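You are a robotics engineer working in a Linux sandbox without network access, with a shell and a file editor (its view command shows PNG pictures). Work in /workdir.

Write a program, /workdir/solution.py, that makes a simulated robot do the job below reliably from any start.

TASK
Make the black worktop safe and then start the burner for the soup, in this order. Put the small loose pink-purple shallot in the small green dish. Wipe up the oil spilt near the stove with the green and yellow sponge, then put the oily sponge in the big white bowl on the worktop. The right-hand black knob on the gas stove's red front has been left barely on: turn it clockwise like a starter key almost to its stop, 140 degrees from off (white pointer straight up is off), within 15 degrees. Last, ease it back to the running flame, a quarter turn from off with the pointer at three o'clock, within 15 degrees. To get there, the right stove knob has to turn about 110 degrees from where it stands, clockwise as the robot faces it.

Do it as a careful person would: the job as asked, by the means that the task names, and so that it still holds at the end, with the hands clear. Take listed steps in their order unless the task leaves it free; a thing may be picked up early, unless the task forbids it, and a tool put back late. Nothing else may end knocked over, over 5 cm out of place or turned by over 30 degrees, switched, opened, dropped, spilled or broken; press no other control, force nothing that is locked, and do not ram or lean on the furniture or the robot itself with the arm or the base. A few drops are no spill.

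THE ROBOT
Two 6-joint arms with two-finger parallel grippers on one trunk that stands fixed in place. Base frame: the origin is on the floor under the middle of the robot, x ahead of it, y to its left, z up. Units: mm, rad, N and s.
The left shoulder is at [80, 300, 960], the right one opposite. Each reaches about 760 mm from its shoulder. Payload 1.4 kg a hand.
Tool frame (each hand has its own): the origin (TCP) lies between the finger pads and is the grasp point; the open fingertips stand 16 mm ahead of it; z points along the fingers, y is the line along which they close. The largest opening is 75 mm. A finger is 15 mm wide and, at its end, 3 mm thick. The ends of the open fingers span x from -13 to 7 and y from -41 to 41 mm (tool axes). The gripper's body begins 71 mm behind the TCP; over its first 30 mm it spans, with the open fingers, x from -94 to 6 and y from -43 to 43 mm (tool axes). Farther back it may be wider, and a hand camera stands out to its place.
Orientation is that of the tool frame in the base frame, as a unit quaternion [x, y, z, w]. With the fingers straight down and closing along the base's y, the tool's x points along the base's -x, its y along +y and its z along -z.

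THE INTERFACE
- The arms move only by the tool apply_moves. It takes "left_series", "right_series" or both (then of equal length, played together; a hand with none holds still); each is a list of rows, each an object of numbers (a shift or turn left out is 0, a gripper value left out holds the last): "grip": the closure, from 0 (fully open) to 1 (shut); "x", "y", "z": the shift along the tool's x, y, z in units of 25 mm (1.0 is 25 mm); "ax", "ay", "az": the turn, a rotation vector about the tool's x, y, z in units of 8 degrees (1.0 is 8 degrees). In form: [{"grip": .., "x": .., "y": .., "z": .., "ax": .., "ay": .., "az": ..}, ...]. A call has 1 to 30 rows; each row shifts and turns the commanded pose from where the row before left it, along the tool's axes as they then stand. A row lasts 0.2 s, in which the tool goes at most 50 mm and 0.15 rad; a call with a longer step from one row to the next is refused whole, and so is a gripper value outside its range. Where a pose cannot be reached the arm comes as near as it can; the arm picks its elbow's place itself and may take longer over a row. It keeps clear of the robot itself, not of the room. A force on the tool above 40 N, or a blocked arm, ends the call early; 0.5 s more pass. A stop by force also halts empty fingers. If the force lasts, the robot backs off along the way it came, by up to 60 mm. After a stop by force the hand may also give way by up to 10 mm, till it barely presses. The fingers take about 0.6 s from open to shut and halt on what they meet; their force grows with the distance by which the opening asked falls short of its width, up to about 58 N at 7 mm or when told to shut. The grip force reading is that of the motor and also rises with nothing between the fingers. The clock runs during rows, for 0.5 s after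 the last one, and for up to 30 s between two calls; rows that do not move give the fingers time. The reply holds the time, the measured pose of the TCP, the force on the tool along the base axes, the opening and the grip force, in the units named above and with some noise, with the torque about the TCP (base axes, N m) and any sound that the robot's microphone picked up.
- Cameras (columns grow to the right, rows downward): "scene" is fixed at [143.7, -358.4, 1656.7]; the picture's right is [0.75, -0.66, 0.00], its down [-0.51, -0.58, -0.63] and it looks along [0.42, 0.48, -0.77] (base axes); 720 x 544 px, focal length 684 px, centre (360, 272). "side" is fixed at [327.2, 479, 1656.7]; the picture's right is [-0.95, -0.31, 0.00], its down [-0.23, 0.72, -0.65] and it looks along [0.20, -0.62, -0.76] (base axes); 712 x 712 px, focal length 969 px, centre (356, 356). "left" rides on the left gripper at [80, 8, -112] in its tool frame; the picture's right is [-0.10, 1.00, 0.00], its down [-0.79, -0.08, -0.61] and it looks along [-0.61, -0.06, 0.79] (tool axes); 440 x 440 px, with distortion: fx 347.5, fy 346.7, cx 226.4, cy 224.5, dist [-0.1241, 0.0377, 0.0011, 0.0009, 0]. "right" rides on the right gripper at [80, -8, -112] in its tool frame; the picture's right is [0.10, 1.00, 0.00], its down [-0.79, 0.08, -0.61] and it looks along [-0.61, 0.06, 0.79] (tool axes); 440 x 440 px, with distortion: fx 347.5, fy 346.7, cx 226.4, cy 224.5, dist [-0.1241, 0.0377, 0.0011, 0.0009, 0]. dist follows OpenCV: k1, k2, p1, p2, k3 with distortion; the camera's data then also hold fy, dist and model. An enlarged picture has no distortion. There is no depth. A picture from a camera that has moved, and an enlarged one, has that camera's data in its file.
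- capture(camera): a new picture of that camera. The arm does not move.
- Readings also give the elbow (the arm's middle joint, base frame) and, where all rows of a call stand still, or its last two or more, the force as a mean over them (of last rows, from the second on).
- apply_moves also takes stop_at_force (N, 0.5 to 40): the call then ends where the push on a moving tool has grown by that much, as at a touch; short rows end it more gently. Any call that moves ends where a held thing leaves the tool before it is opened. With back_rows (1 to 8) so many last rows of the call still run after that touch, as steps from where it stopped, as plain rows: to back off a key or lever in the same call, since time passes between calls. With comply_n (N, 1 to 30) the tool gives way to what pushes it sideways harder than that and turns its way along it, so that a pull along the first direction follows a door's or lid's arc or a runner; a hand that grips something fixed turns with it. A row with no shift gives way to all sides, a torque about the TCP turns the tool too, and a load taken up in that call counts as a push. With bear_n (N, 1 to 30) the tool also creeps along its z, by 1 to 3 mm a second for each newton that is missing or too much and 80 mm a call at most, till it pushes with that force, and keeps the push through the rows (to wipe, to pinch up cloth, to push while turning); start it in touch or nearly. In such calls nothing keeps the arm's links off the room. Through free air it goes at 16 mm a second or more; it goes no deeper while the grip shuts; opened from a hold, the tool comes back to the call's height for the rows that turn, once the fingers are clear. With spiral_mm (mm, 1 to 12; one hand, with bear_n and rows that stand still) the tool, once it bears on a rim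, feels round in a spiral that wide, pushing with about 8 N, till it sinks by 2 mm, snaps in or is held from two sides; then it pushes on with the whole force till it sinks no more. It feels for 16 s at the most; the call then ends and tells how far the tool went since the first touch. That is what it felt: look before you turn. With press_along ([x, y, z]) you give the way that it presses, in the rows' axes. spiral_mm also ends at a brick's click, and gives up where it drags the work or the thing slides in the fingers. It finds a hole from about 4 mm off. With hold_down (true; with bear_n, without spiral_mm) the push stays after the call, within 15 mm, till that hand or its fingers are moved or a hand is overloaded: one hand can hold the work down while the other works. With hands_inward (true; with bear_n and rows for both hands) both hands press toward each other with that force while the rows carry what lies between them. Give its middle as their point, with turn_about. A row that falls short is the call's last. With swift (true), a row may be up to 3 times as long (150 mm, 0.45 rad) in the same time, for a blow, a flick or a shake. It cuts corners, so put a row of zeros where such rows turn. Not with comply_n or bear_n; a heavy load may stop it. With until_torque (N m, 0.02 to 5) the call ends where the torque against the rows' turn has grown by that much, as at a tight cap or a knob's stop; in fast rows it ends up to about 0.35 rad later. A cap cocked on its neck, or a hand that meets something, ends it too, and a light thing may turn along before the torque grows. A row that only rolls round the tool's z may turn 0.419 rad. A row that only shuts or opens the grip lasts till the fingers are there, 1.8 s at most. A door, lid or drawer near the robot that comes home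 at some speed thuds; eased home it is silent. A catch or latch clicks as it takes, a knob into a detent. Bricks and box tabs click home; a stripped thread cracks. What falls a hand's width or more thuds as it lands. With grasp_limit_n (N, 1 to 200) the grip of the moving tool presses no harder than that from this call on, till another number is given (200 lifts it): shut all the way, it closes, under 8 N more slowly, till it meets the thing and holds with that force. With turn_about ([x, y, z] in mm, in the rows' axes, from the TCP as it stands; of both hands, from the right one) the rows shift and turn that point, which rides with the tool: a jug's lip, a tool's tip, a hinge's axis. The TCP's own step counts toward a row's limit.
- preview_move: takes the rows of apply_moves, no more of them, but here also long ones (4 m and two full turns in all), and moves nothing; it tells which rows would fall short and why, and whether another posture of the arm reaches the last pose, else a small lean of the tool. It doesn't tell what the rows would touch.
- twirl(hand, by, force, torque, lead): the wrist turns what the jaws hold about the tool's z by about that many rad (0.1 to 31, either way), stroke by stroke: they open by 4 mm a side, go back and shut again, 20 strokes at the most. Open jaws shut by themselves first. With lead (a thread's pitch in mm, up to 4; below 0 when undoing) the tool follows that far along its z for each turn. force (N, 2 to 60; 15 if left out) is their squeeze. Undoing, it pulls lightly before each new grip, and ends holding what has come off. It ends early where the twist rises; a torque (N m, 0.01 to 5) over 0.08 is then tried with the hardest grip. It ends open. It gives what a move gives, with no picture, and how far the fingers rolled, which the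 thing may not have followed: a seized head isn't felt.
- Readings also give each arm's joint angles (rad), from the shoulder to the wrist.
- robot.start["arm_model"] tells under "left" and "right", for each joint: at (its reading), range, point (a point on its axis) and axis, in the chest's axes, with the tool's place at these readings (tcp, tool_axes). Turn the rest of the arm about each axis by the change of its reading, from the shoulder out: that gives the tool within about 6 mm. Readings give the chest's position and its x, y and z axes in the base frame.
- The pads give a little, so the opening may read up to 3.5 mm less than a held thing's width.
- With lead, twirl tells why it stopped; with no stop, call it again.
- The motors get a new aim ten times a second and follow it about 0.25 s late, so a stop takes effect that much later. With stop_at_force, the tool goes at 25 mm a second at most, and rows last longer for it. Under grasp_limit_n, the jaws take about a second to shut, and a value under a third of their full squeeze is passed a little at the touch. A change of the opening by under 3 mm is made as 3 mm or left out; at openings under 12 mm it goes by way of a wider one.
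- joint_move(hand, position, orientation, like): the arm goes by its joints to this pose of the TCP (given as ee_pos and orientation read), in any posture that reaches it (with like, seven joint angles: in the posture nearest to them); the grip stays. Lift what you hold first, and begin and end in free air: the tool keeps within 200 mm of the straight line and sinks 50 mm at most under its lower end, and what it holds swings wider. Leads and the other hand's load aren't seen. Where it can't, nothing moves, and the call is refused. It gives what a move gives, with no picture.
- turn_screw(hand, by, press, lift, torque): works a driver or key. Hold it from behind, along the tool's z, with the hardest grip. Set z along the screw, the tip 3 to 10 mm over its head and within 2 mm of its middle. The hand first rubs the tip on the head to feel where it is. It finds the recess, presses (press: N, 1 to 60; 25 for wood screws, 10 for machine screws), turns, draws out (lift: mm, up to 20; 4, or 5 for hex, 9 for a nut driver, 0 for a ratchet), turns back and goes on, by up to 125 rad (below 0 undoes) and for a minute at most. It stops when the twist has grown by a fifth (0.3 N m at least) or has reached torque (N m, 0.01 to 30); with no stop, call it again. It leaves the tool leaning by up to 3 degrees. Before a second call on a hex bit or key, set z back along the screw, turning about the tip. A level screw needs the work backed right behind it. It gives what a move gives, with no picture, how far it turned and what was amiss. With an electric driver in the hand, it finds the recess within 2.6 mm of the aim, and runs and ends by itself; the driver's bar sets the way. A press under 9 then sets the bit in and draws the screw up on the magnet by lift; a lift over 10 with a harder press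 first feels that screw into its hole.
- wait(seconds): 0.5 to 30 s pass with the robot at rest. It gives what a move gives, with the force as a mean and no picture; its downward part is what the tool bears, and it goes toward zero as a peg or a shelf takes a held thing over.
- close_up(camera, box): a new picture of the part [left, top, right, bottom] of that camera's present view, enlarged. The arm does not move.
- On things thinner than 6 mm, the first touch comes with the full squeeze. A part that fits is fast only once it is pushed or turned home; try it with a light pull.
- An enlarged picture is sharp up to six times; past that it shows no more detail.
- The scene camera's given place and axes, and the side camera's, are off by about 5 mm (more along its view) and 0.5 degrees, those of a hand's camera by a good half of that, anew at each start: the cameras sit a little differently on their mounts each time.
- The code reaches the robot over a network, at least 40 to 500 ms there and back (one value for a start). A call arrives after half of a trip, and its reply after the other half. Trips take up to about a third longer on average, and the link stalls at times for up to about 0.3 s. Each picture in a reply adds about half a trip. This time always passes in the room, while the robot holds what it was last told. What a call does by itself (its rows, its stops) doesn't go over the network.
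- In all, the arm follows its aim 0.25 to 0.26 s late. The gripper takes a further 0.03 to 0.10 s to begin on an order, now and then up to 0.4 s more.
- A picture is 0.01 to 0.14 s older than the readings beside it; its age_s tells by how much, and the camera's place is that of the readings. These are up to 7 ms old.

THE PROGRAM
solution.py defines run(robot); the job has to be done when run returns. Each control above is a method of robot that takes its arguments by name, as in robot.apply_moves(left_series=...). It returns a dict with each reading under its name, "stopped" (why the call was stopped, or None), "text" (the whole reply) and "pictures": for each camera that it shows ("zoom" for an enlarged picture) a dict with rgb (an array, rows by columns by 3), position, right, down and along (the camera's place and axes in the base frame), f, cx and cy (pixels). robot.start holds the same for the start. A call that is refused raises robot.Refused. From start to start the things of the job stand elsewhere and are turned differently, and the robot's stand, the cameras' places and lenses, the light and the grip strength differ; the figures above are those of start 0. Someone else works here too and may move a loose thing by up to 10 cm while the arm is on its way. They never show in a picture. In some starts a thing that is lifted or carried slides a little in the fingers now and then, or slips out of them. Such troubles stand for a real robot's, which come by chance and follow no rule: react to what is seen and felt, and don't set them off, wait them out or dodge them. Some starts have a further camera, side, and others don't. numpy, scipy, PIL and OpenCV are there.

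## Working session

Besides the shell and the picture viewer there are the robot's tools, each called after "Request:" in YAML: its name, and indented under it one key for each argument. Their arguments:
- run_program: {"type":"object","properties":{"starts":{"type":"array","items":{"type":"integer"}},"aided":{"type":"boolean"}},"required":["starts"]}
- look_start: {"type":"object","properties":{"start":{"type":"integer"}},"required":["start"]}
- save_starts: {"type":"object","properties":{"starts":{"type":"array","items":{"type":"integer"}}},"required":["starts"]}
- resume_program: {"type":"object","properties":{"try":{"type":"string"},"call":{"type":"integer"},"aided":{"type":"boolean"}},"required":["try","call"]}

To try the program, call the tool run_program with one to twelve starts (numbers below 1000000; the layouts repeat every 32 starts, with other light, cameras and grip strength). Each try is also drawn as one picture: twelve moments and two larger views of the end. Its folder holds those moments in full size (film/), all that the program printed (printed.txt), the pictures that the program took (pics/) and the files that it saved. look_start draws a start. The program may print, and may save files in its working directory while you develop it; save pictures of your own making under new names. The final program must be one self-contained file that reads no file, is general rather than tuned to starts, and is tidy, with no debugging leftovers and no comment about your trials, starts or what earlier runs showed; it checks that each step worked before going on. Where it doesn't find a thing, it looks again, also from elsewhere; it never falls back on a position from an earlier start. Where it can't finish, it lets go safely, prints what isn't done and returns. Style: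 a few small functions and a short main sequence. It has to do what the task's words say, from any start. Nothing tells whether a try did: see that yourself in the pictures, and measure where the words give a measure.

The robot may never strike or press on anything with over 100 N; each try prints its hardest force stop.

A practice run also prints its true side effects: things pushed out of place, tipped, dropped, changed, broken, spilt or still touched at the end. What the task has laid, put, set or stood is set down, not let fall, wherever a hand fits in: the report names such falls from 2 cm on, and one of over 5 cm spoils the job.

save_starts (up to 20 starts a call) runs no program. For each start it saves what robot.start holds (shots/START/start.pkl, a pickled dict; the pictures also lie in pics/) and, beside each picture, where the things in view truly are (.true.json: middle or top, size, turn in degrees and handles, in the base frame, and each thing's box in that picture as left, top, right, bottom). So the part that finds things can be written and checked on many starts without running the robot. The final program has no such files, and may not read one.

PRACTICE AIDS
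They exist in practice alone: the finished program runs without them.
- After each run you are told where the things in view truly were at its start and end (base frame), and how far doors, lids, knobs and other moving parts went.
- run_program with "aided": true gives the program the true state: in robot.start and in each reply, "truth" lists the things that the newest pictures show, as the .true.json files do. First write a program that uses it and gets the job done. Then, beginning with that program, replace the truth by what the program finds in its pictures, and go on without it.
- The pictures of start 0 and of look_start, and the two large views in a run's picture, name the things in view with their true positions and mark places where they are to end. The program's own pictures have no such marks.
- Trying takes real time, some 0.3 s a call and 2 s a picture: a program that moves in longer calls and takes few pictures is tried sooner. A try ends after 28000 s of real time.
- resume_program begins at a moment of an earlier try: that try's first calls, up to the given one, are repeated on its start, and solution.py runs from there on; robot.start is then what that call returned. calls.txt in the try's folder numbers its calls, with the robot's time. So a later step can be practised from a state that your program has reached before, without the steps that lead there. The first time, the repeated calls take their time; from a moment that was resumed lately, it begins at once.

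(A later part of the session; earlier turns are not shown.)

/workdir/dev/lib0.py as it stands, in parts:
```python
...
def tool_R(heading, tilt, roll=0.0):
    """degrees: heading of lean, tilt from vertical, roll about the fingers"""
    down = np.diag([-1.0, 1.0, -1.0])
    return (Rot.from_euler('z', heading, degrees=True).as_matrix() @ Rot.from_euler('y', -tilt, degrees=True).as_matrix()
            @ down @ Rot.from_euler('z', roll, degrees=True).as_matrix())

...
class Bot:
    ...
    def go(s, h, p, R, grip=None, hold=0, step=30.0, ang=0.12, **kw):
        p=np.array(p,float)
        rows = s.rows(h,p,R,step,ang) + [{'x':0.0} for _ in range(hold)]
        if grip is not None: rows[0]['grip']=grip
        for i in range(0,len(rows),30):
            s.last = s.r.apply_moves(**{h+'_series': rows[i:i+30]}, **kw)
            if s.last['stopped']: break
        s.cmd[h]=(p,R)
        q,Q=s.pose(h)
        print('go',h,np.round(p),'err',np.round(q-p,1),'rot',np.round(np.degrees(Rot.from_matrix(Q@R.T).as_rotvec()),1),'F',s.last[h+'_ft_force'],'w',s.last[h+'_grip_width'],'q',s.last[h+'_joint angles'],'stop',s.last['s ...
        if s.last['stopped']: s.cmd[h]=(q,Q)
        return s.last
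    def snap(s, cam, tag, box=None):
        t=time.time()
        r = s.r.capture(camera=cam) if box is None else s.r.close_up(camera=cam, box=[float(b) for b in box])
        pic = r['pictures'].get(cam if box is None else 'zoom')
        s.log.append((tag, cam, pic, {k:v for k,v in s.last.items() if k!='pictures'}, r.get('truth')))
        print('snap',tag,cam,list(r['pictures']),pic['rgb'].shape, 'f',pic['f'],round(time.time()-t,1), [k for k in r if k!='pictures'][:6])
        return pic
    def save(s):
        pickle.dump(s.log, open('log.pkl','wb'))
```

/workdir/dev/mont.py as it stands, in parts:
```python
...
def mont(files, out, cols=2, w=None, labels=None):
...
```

View /workdir/dev/m1.png

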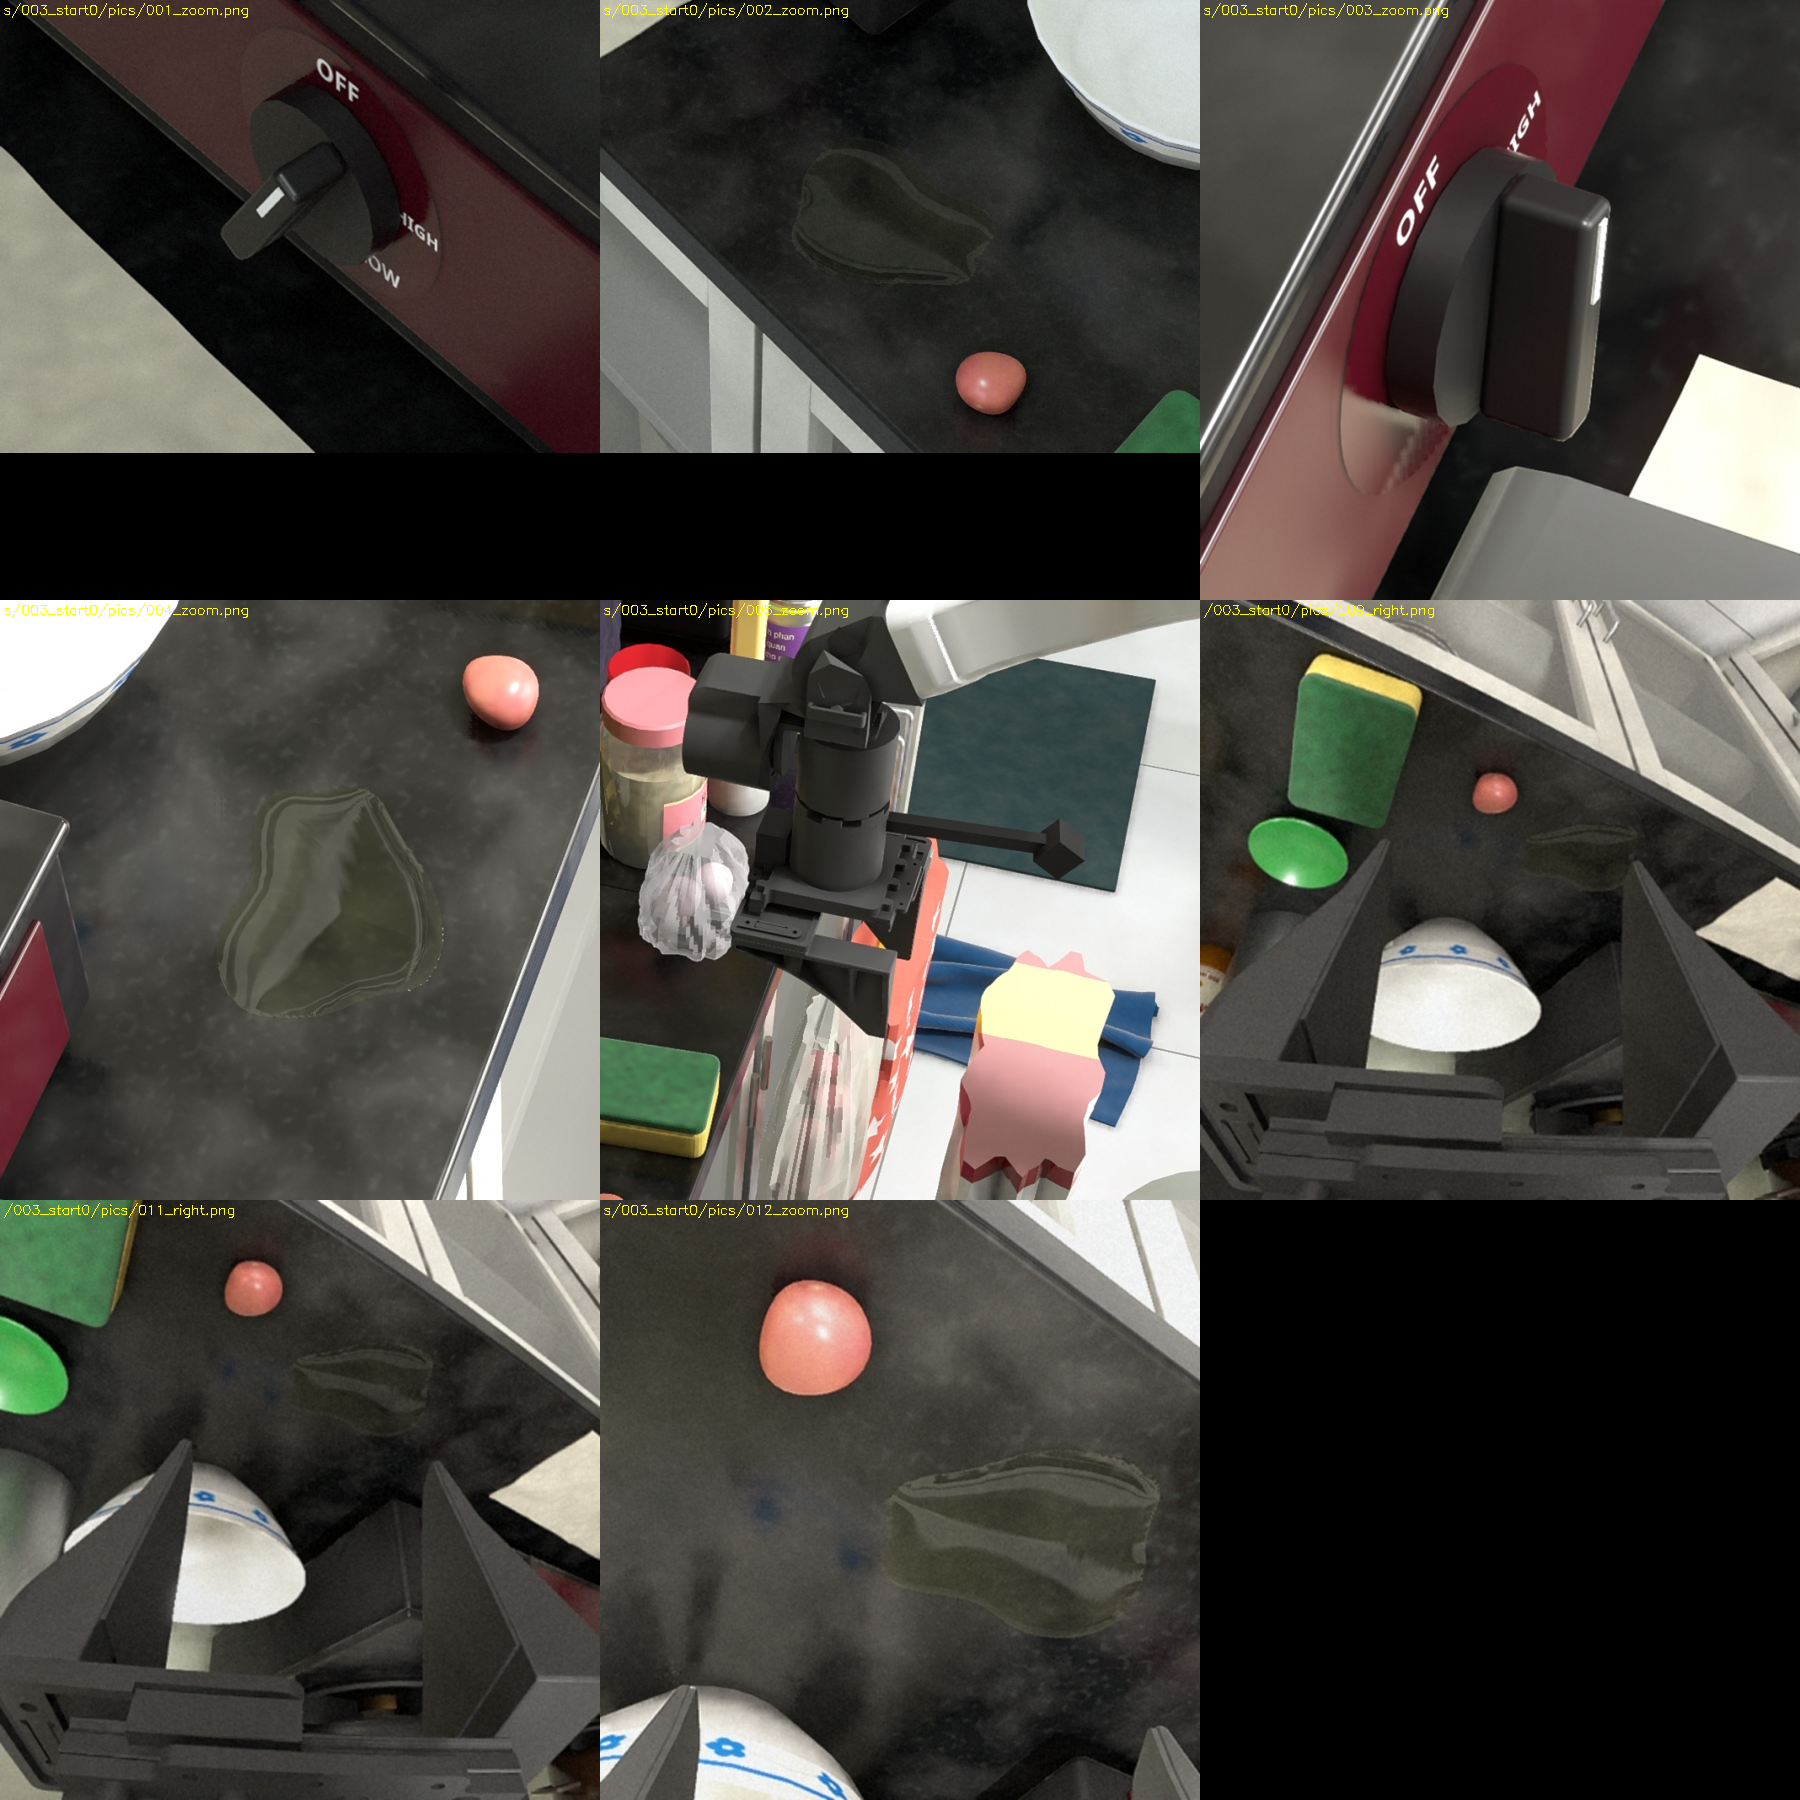

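View /workdir/dev/m2.png

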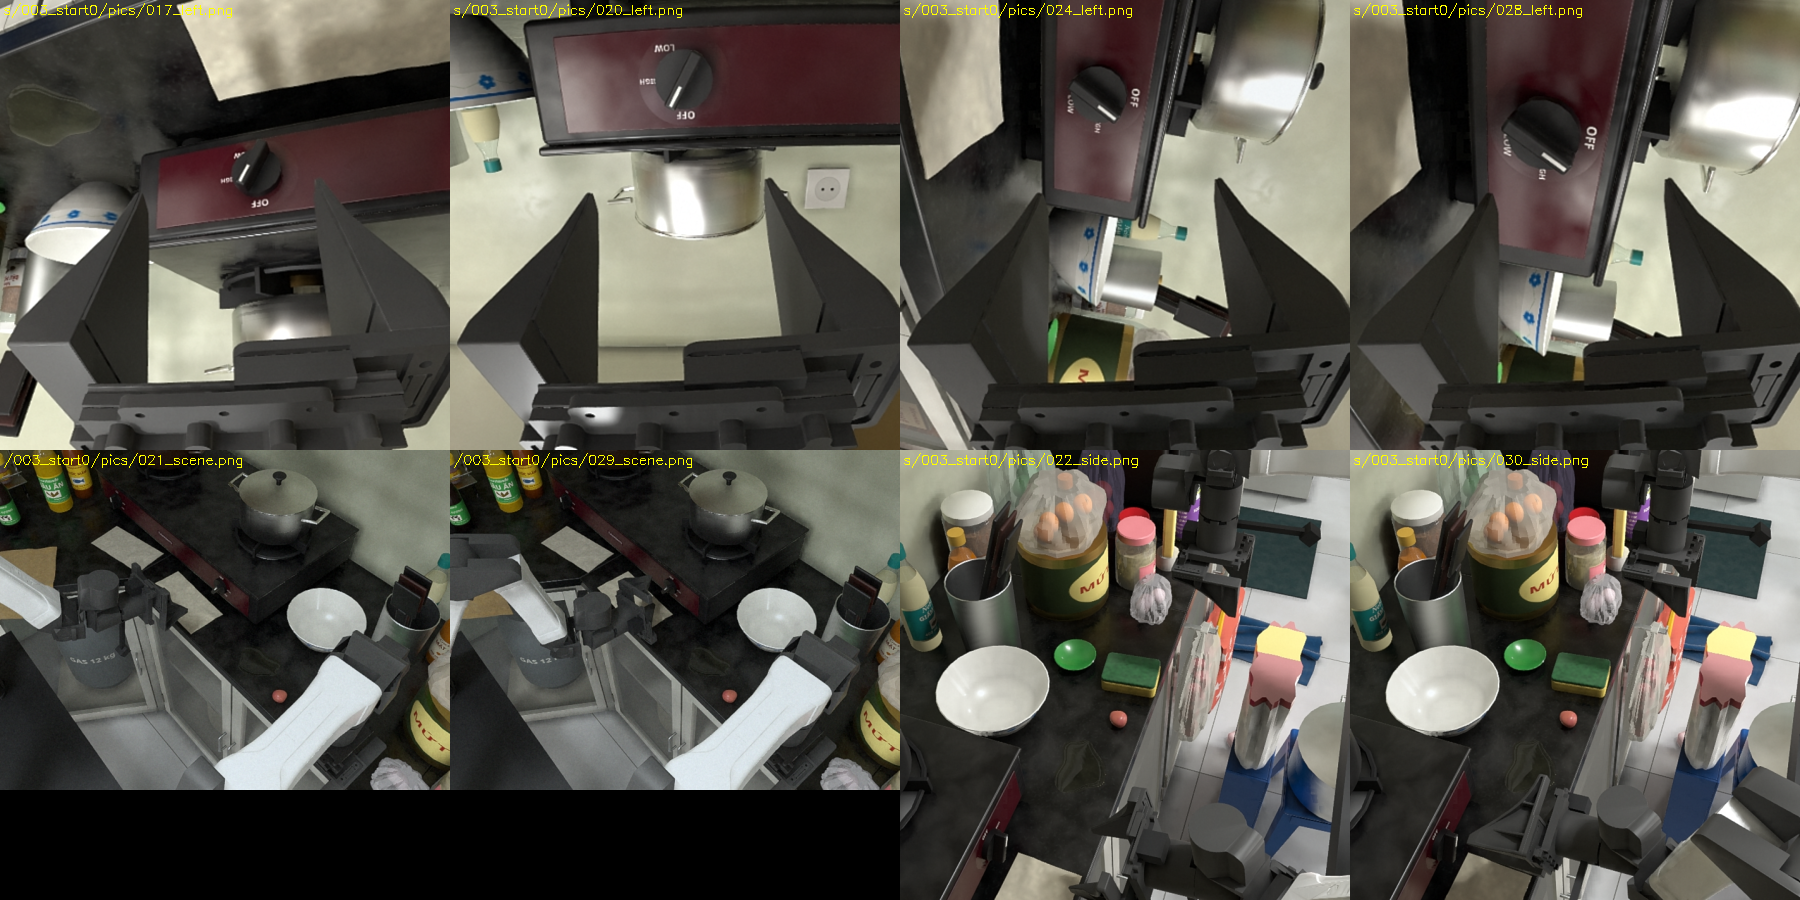

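```bash
cd /workdir; python3 -c "
import pickle, numpy as np
L=pickle.load(open('runs/003_start0/log.pkl','rb'))
for tag,cam,pic,last,truth in L:
    if tag in ('over','k1','over2z') and cam in('left','right'):
        print(tag,cam,{k:v for k,v in pic.items() if k!='rgb'})
        print(type(truth)); 
        print([(t['name'],t.get('box'),[k for k in t if k not in ('name','centre','size','yaw','tilt','foot_top_z','box')]) for t in truth][:12])
"; cat runs/003_start0/pics/001_zoom.json; echo; cat runs/003_start0/pics/012_zoom.json;  echo; cat runs/003_start0/pics/011_right.json; cat shots/0/pics/000_right.true.json | cut -c1-100; python3 - <<'E'
import json,glob
T={}
for f in glob.glob('/workdir/shots/*/pics/*.true.json'):
    for t in json.load(open(f))['things']: T.setdefault(t['name'],t)
print(list(T))
E
```

```text
over right {'position': array([ 343.9, -185.1, 1094.4]), 'right': array([-0.4851,  0.8742, -0.0246]), 'down': array([0.5148, 0.3082, 0.8   ]), 'along': array([ 0.7069,  0.3754, -0.5995]), 'f': 347.5, 'cx': 226.4, 'cy': 224.5, 'fy': 346.7, 'dist': array([-0.1241,  0.0377,  0.0011,  0.0009,  0.    ]), 'model': 'radial', 'age_s': 0.036}
<class 'list'>
[('shallot', None, []), ('sauce dish', None, []), ('sponge', None, ['corners', 'top_z']), ('noodle bowl', None, []), ('right stove knob', None, ['handles', 'moves', 'axis', 'pivot', 'now', 'shut_open']), ('pot holder cloth', None, ['corners', 'top_z', 'own_corners', 'lies_open']), ('stove rag', None, ['corners', 'top_z', 'own_corners', 'lies_open']), ('bag of garlic', None, []), ('spatula', None, []), ('spatula', None, []), ('spatula', None, []), ('bag of rice crackers', None, [])]
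over2z right {'position': array([ 402.2, -135.1, 1075. ]), 'right': array([-0.5339,  0.8449, -0.0321]), 'down': array([0.4392, 0.3096, 0.8434]), 'along': array([ 0.7226,  0.4361, -0.5364]), 'f': 647.7, 'cx': 233.4, 'cy': 448.3, 'age_s': 0.023}
<class 'list'>
[('shallot', None, []), ('sauce dish', None, []), ('sponge', None, ['corners', 'top_z']), ('noodle bowl', None, []), ('right stove knob', None, ['handles', 'moves', 'axis', 'pivot', 'now', 'shut_open']), ('pot holder cloth', None, ['corners', 'top_z', 'own_corners', 'lies_open']), ('spatula', None, []), ('stove rag', None, ['corners', 'top_z', 'own_corners', 'lies_open']), ('spatula', None, []), ('spatula', None, []), ('bag of garlic', None, []), ('utensil pot', None, [])]
k1 left {'position': array([343.7, 198. , 875.2]), 'right': array([0.0247, 0.9957, 0.0893]), 'down': array([-0.3931, -0.0724,  0.9166]), 'along': array([ 0.9192, -0.0577,  0.3897]), 'f': 347.5, 'cx': 226.4, 'cy': 224.5, 'fy': 346.7, 'dist': array([-0.1241,  0.0377,  0.0011,  0.0009,  0.    ]), 'model': 'radial', 'age_s': 0.047}
<class 'list'>
[('shallot', None, []), ('sauce dish', None, []), ('sponge', None, ['corners', 'top_z']), ('noodle bowl', None, []), ('right stove knob', None, ['handles', 'moves', 'axis', 'pivot', 'now', 'shut_open']), ('pot holder cloth', None, ['corners', 'top_z', 'own_corners', 'lies_open']), ('bag of garlic', None, []), ('lotus seed jar', None, []), ('hand cream tube', None, []), ('small pot', None, []), ('small pot lid', None, ['handles']), ('bag of rice crackers', None, [])]
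{"position": [143.7, -358.4, 1656.7], "right": [0.7515, -0.6598, 0.0], "down": [-0.5112, -0.5822, -0.6322], "along": [0.4171, 0.4751, -0.7748], "f": 5698.2, "cx": 451.2, "cy": 657.3, "age_s": 0.119}
{"position": [402.2, -135.1, 1075.0], "right": [-0.5339, 0.8449, -0.0321], "down": [0.4392, 0.3096, 0.8434], "along": [0.7226, 0.4361, -0.5364], "f": 647.7, "cx": 233.4, "cy": 448.3, "age_s": 0.023}
{"position": [401.8, -135.2, 1073.9], "right": [-0.5347, 0.8445, -0.0312], "down": [0.445, 0.3129, 0.8391], "along": [0.7183, 0.4348, -0.5432], "f": 347.5, "cx": 226.4, "cy": 224.5, "fy": 346.7, "dist": [-0.1241, 0.0377, 0.0011, 0.0009, 0], "model": "radial", "age_s": 0.054}{"time_s": 0.0, "things": [{"name": "shallot", "centre": [527.0, -100.0, 833.0], "size": [32.0, 28.0
['shallot', 'sauce dish', 'sponge', 'noodle bowl', 'right stove knob', 'pot holder cloth', 'bag of garlic', 'rice sack', 'lotus seed jar', 'hand cream tube', 'stove rag', 'bag of bags', 'tan hand towel', 'fermented tofu jar', 'lime soda can', 'candied fruit tin', 'bag of rice crackers', 'left stove knob', 'spatula']
```

```bash
cd /workdir; python3 -c "
import pickle, numpy as np
L=pickle.load(open('runs/003_start0/log.pkl','rb'))
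T={}
for tag,cam,pic,last,truth in L:
    for t in truth: T[t['name'],tuple(t['centre'])]=t
for k,t in T.items(): print(t['name'],t['centre'],t.get('size'),t.get('foot_top_z'))
"
cat > dev/geo.py <<'E'
import numpy as np, cv2, pickle, json, glob
def project(pic, P):
    d = np.atleast_2d(P) - pic['position']
    z = d @ pic['along']; x = d @ pic['right'] / z; y = d @ pic['down'] / z
    if pic.get('dist') is not None:
        k1,k2,p1,p2,k3 = pic['dist']; r2 = x*x+y*y; g = 1+k1*r2+k2*r2*r2+k3*r2**3
        x, y = x*g+2*p1*x*y+p2*(r2+2*x*x), y*g+p1*(r2+2*y*y)+2*p2*x*y
    return np.stack([pic['f']*x+pic['cx'], pic.get('fy',pic['f'])*y+pic['cy']], -1)
def ortho(pic, z=820, x0=440, x1=900, y0=-480, y1=400, s=1.0):
    X,Y=np.meshgrid(np.arange(x1,x0,-s),np.arange(y1,y0,-s),indexing='ij')
    uv=project(pic,np.stack([X.ravel(),Y.ravel(),np.full(X.size,z)],1)).reshape(*X.shape,2).astype(np.float32)
    return cv2.remap(pic['rgb'],uv[...,0],uv[...,1],cv2.INTER_LINEAR)
def start(s): return pickle.load(open(f'/workdir/shots/{s}/start.pkl','rb'))
def truth(s):
    T={}
    for f in glob.glob(f'/workdir/shots/{s}/pics/*.true.json'):
        for t in json.load(open(f))['things']: T[t['name']]=t
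    return T
E
python3 - <<'E'
import sys; sys.path.insert(0,'/workdir/dev')
from geo import *; from mont import mont
ims=[];labs=[]
for s,c in ((2,'side'),(16,'scene'),(19,'scene'),(14,'side'),(28,'scene'),(31,'scene'),(20,'scene'),(25,'scene')):
    p=start(s)['pictures'][c]; k=truth(s)['right stove knob']['centre']; dx,dy=k[0]-603,k[1]-190
    o=ortho(p,820,440+dx,860+dx,-460+dy,400+dy)[...,::-1].copy()
    o=(255*(o/255.)**0.6).astype(np.uint8)
    for x in range(450,860,50): cv2.line(o,(0,860-x),(8,860-x),(0,255,255)); cv2.putText(o,str(x),(10,860-x+4),0,0.35,(0,255,255))
    for y in range(-450,400,50): cv2.line(o,(400-y,412),(400-y,420),(0,255,255)); cv2.putText(o,str(y),(400-y-12,408),0,0.35,(0,255,255))
    ims.append(o); labs.append(f'{s}{c}')
mont(ims,'/workdir/dev/m1.png',2,None,labs)
E
```

```text
shallot [527.0, -100.0, 833.0] [32.0, 28.0, 26.0] [820.0, 846.0]
sauce dish [645.0, -208.0, 831.0] [76.0, 76.0, 22.0] [820.0, 842.0]
sponge [535.0, -196.0, 836.0] None None
noodle bowl [720.0, -50.0, 862.0] [179.0, 170.0, 85.0] [820.0, 905.0]
right stove knob [603.0, 190.0, 892.0] None None
pot holder cloth [545.0, 265.0, 821.0] None None
bag of garlic [553.0, -380.0, 860.0] [100.0, 80.0, 80.0] [820.0, 900.0]
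lotus seed jar [610.0, -462.0, 885.0] [80.0, 80.0, 130.0] [820.0, 950.0]
hand cream tube [560.0, -530.0, 935.0] [72.0, 48.0, 230.0] [820.0, 1050.0]
stove rag [546.0, 537.0, 821.0] None None
rice sack [290.0, -410.0, 597.0] [245.0, 103.0, 270.0] [462.0, 732.0]
fermented tofu jar [637.0, -536.0, 870.0] [68.0, 68.0, 100.0] [820.0, 920.0]
candied fruit tin [730.0, -380.0, 895.0] [170.0, 170.0, 150.0] [820.0, 970.0]
bag of bags [449.0, -441.0, 601.0] [220.0, 85.0, 313.0] [445.0, 758.0]
lime soda can [550.0, -630.0, 885.0] [58.0, 58.0, 130.0] [820.0, 950.0]
bag of rice crackers [731.0, -380.0, 1020.0] [191.0, 159.0, 100.0] [970.0, 1070.0]
spatula [765.0, -190.0, 968.0] [54.0, 12.0, 300.0] [824.0, 1111.0]
spatula [775.0, -190.0, 975.0] [54.0, 12.0, 315.0] [824.0, 1126.0]
spatula [785.0, -190.0, 982.0] [54.0, 12.0, 330.0] [824.0, 1140.0]
utensil pot [800.0, -190.0, 905.0] [110.0, 105.0, 170.0] [820.0, 990.0]
tan hand towel [236.0, 643.0, 800.0] None None
small pot [795.0, 200.0, 1025.0] [255.0, 176.0, 95.0] [978.0, 1073.0]
small pot lid [795.0, 200.0, 1092.0] [182.0, 182.0, 47.0] [1069.0, 1116.0]
```

View /workdir/dev/m1.png

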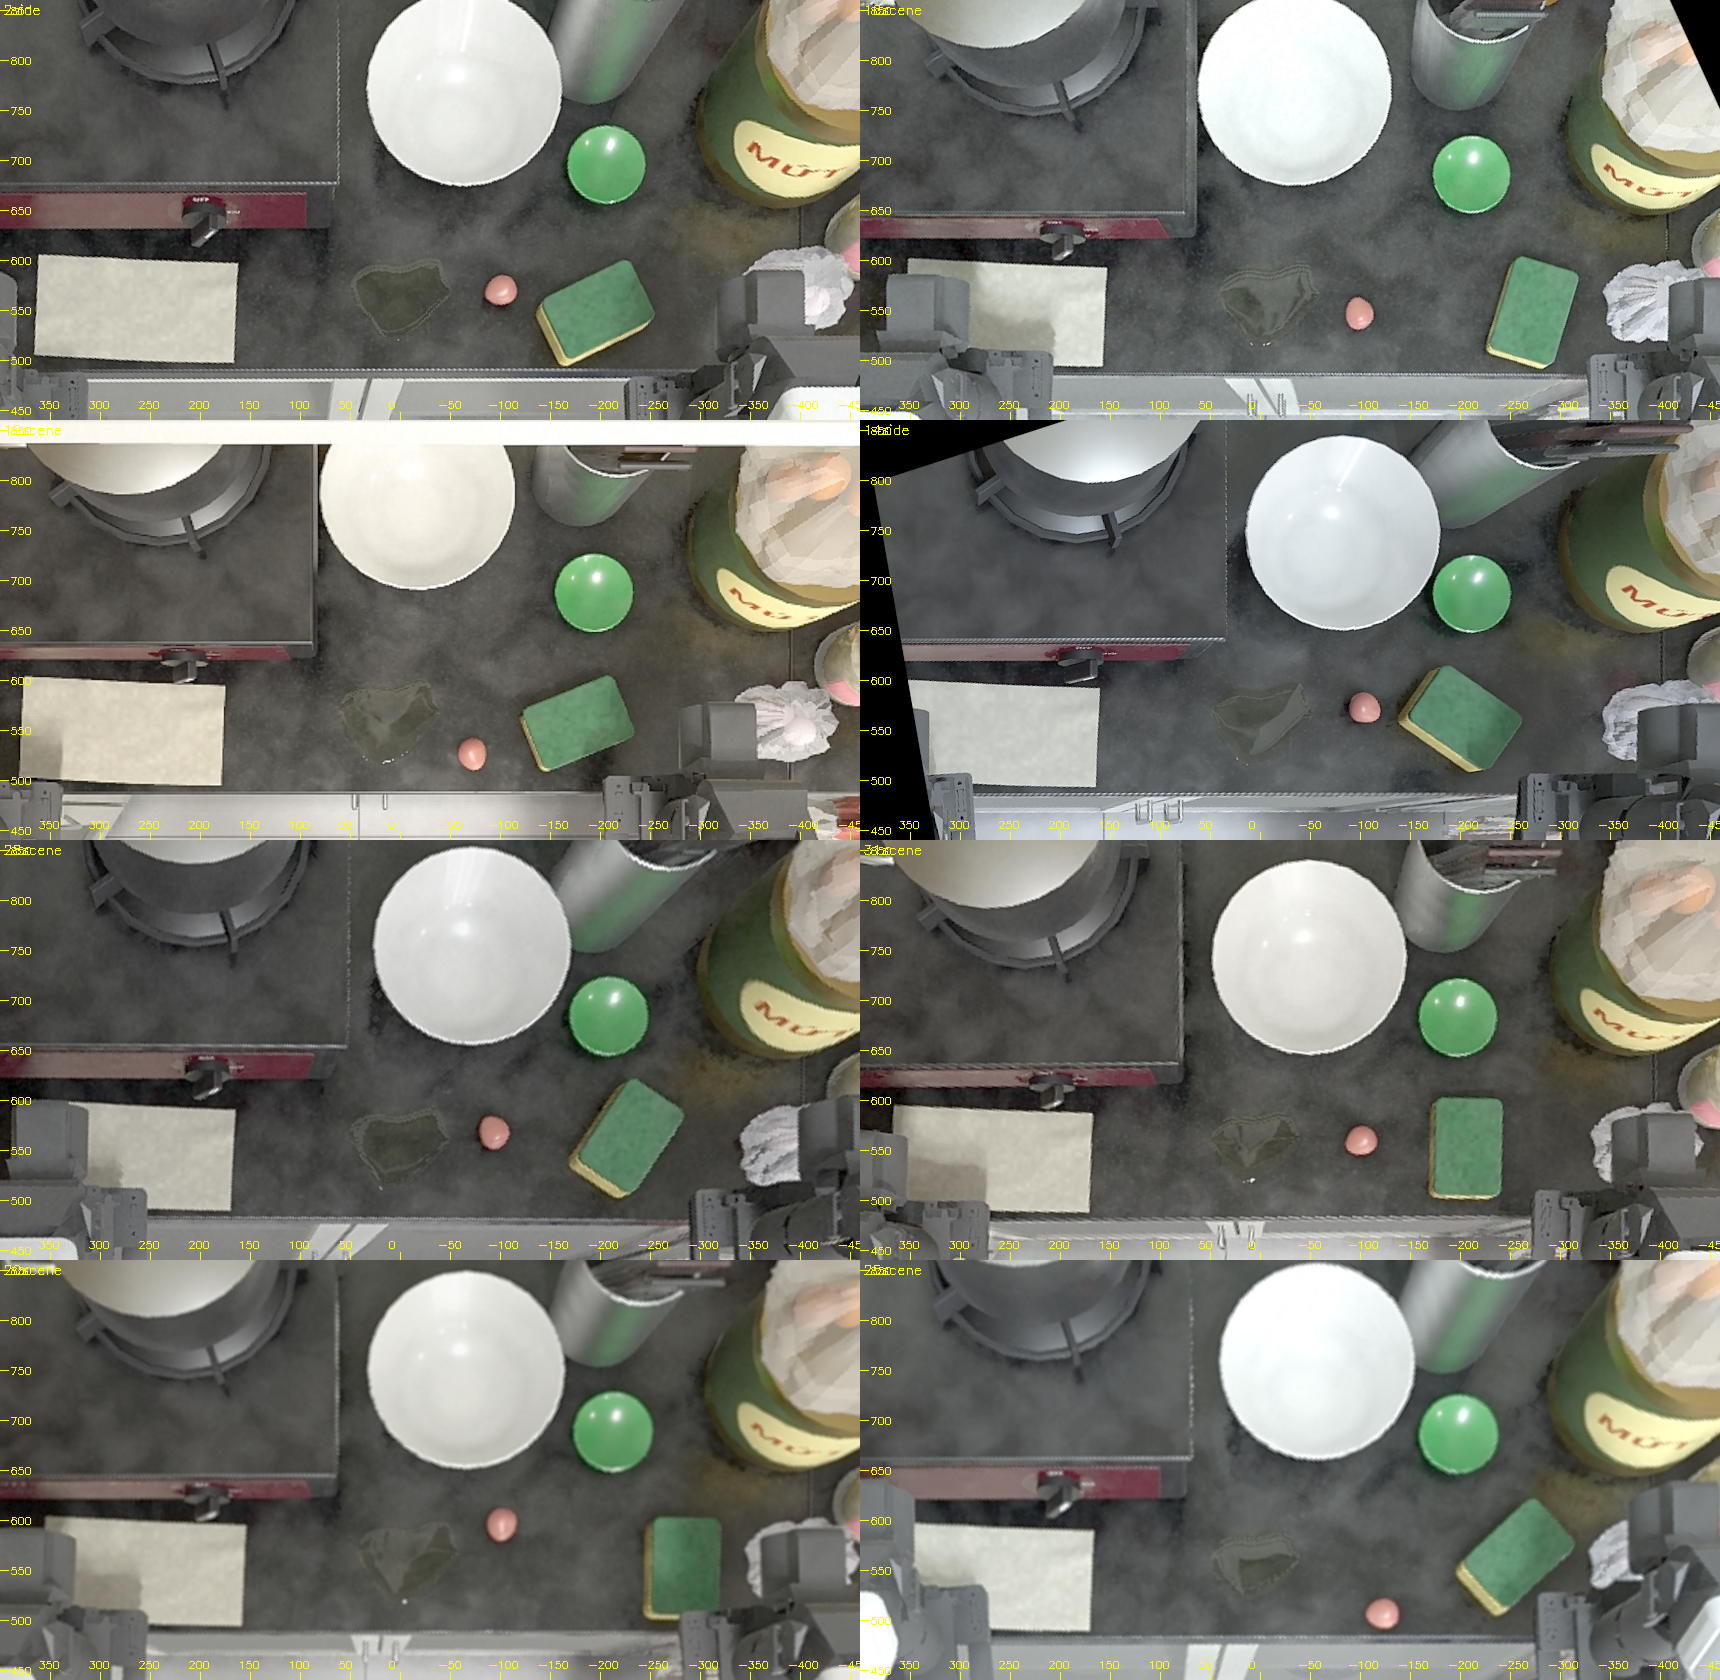

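```bash
cd /workdir; cat > dev/e2.py <<'E'
def run(robot):
    b = Bot(robot)
    h='right'
    b.go(h,[400,-250,980],tool_R(8,10))
    for i in range(3):
        b.last=robot.apply_moves(right_series=[{'x':0.0}]*2); print('  zero',b.last['right_ee_pos'],b.last['right_ft_force'])
    for d in ([2,0,0],[2,0,0],[2,0,0],[2,0,0],[-2,0,0],[-2,0,0],[-2,0,0],[-2,0,0],[0,2,0],[0,2,0],[0,2,0],[0,-2,0],[0,-2,0],[0,-2,0],[0,-2,0],[0,0,2],[0,0,2],[0,0,2],[0,0,-2],[0,0,-2],[0,0,-2],[0,0,-2]):
        b.go(h,b.cmd[h][0]+d,b.cmd[h][1],hold=1)
    P=[([420,-200,1000],(15,10,0)),([450,-130,1000],(24,15,0)),([480,-150,960],(20,20,0)),([450,-200,930],(15,10,0)),([450,-130,920],(24,25,0)),
       ([480,-130,900],(22,35,0)),([500,-180,900],(15,35,0)),([500,-180,900],(15,35,40)),([500,-180,910],(15,35,-40)),([480,-200,920],(50,35,0)),([480,-120,920],(-20,35,0)),([450,-130,920],(24,25,0)),([420,-200,1000],(15,10,0))]
    for i,(p,a) in enumerate(P):
        b.go(h,p,tool_R(*a),hold=3); b.snap(h,f'p{i}')
    b.save()
E
cat dev/lib0.py dev/e2.py > solution.py
```

```text
(no output)
```

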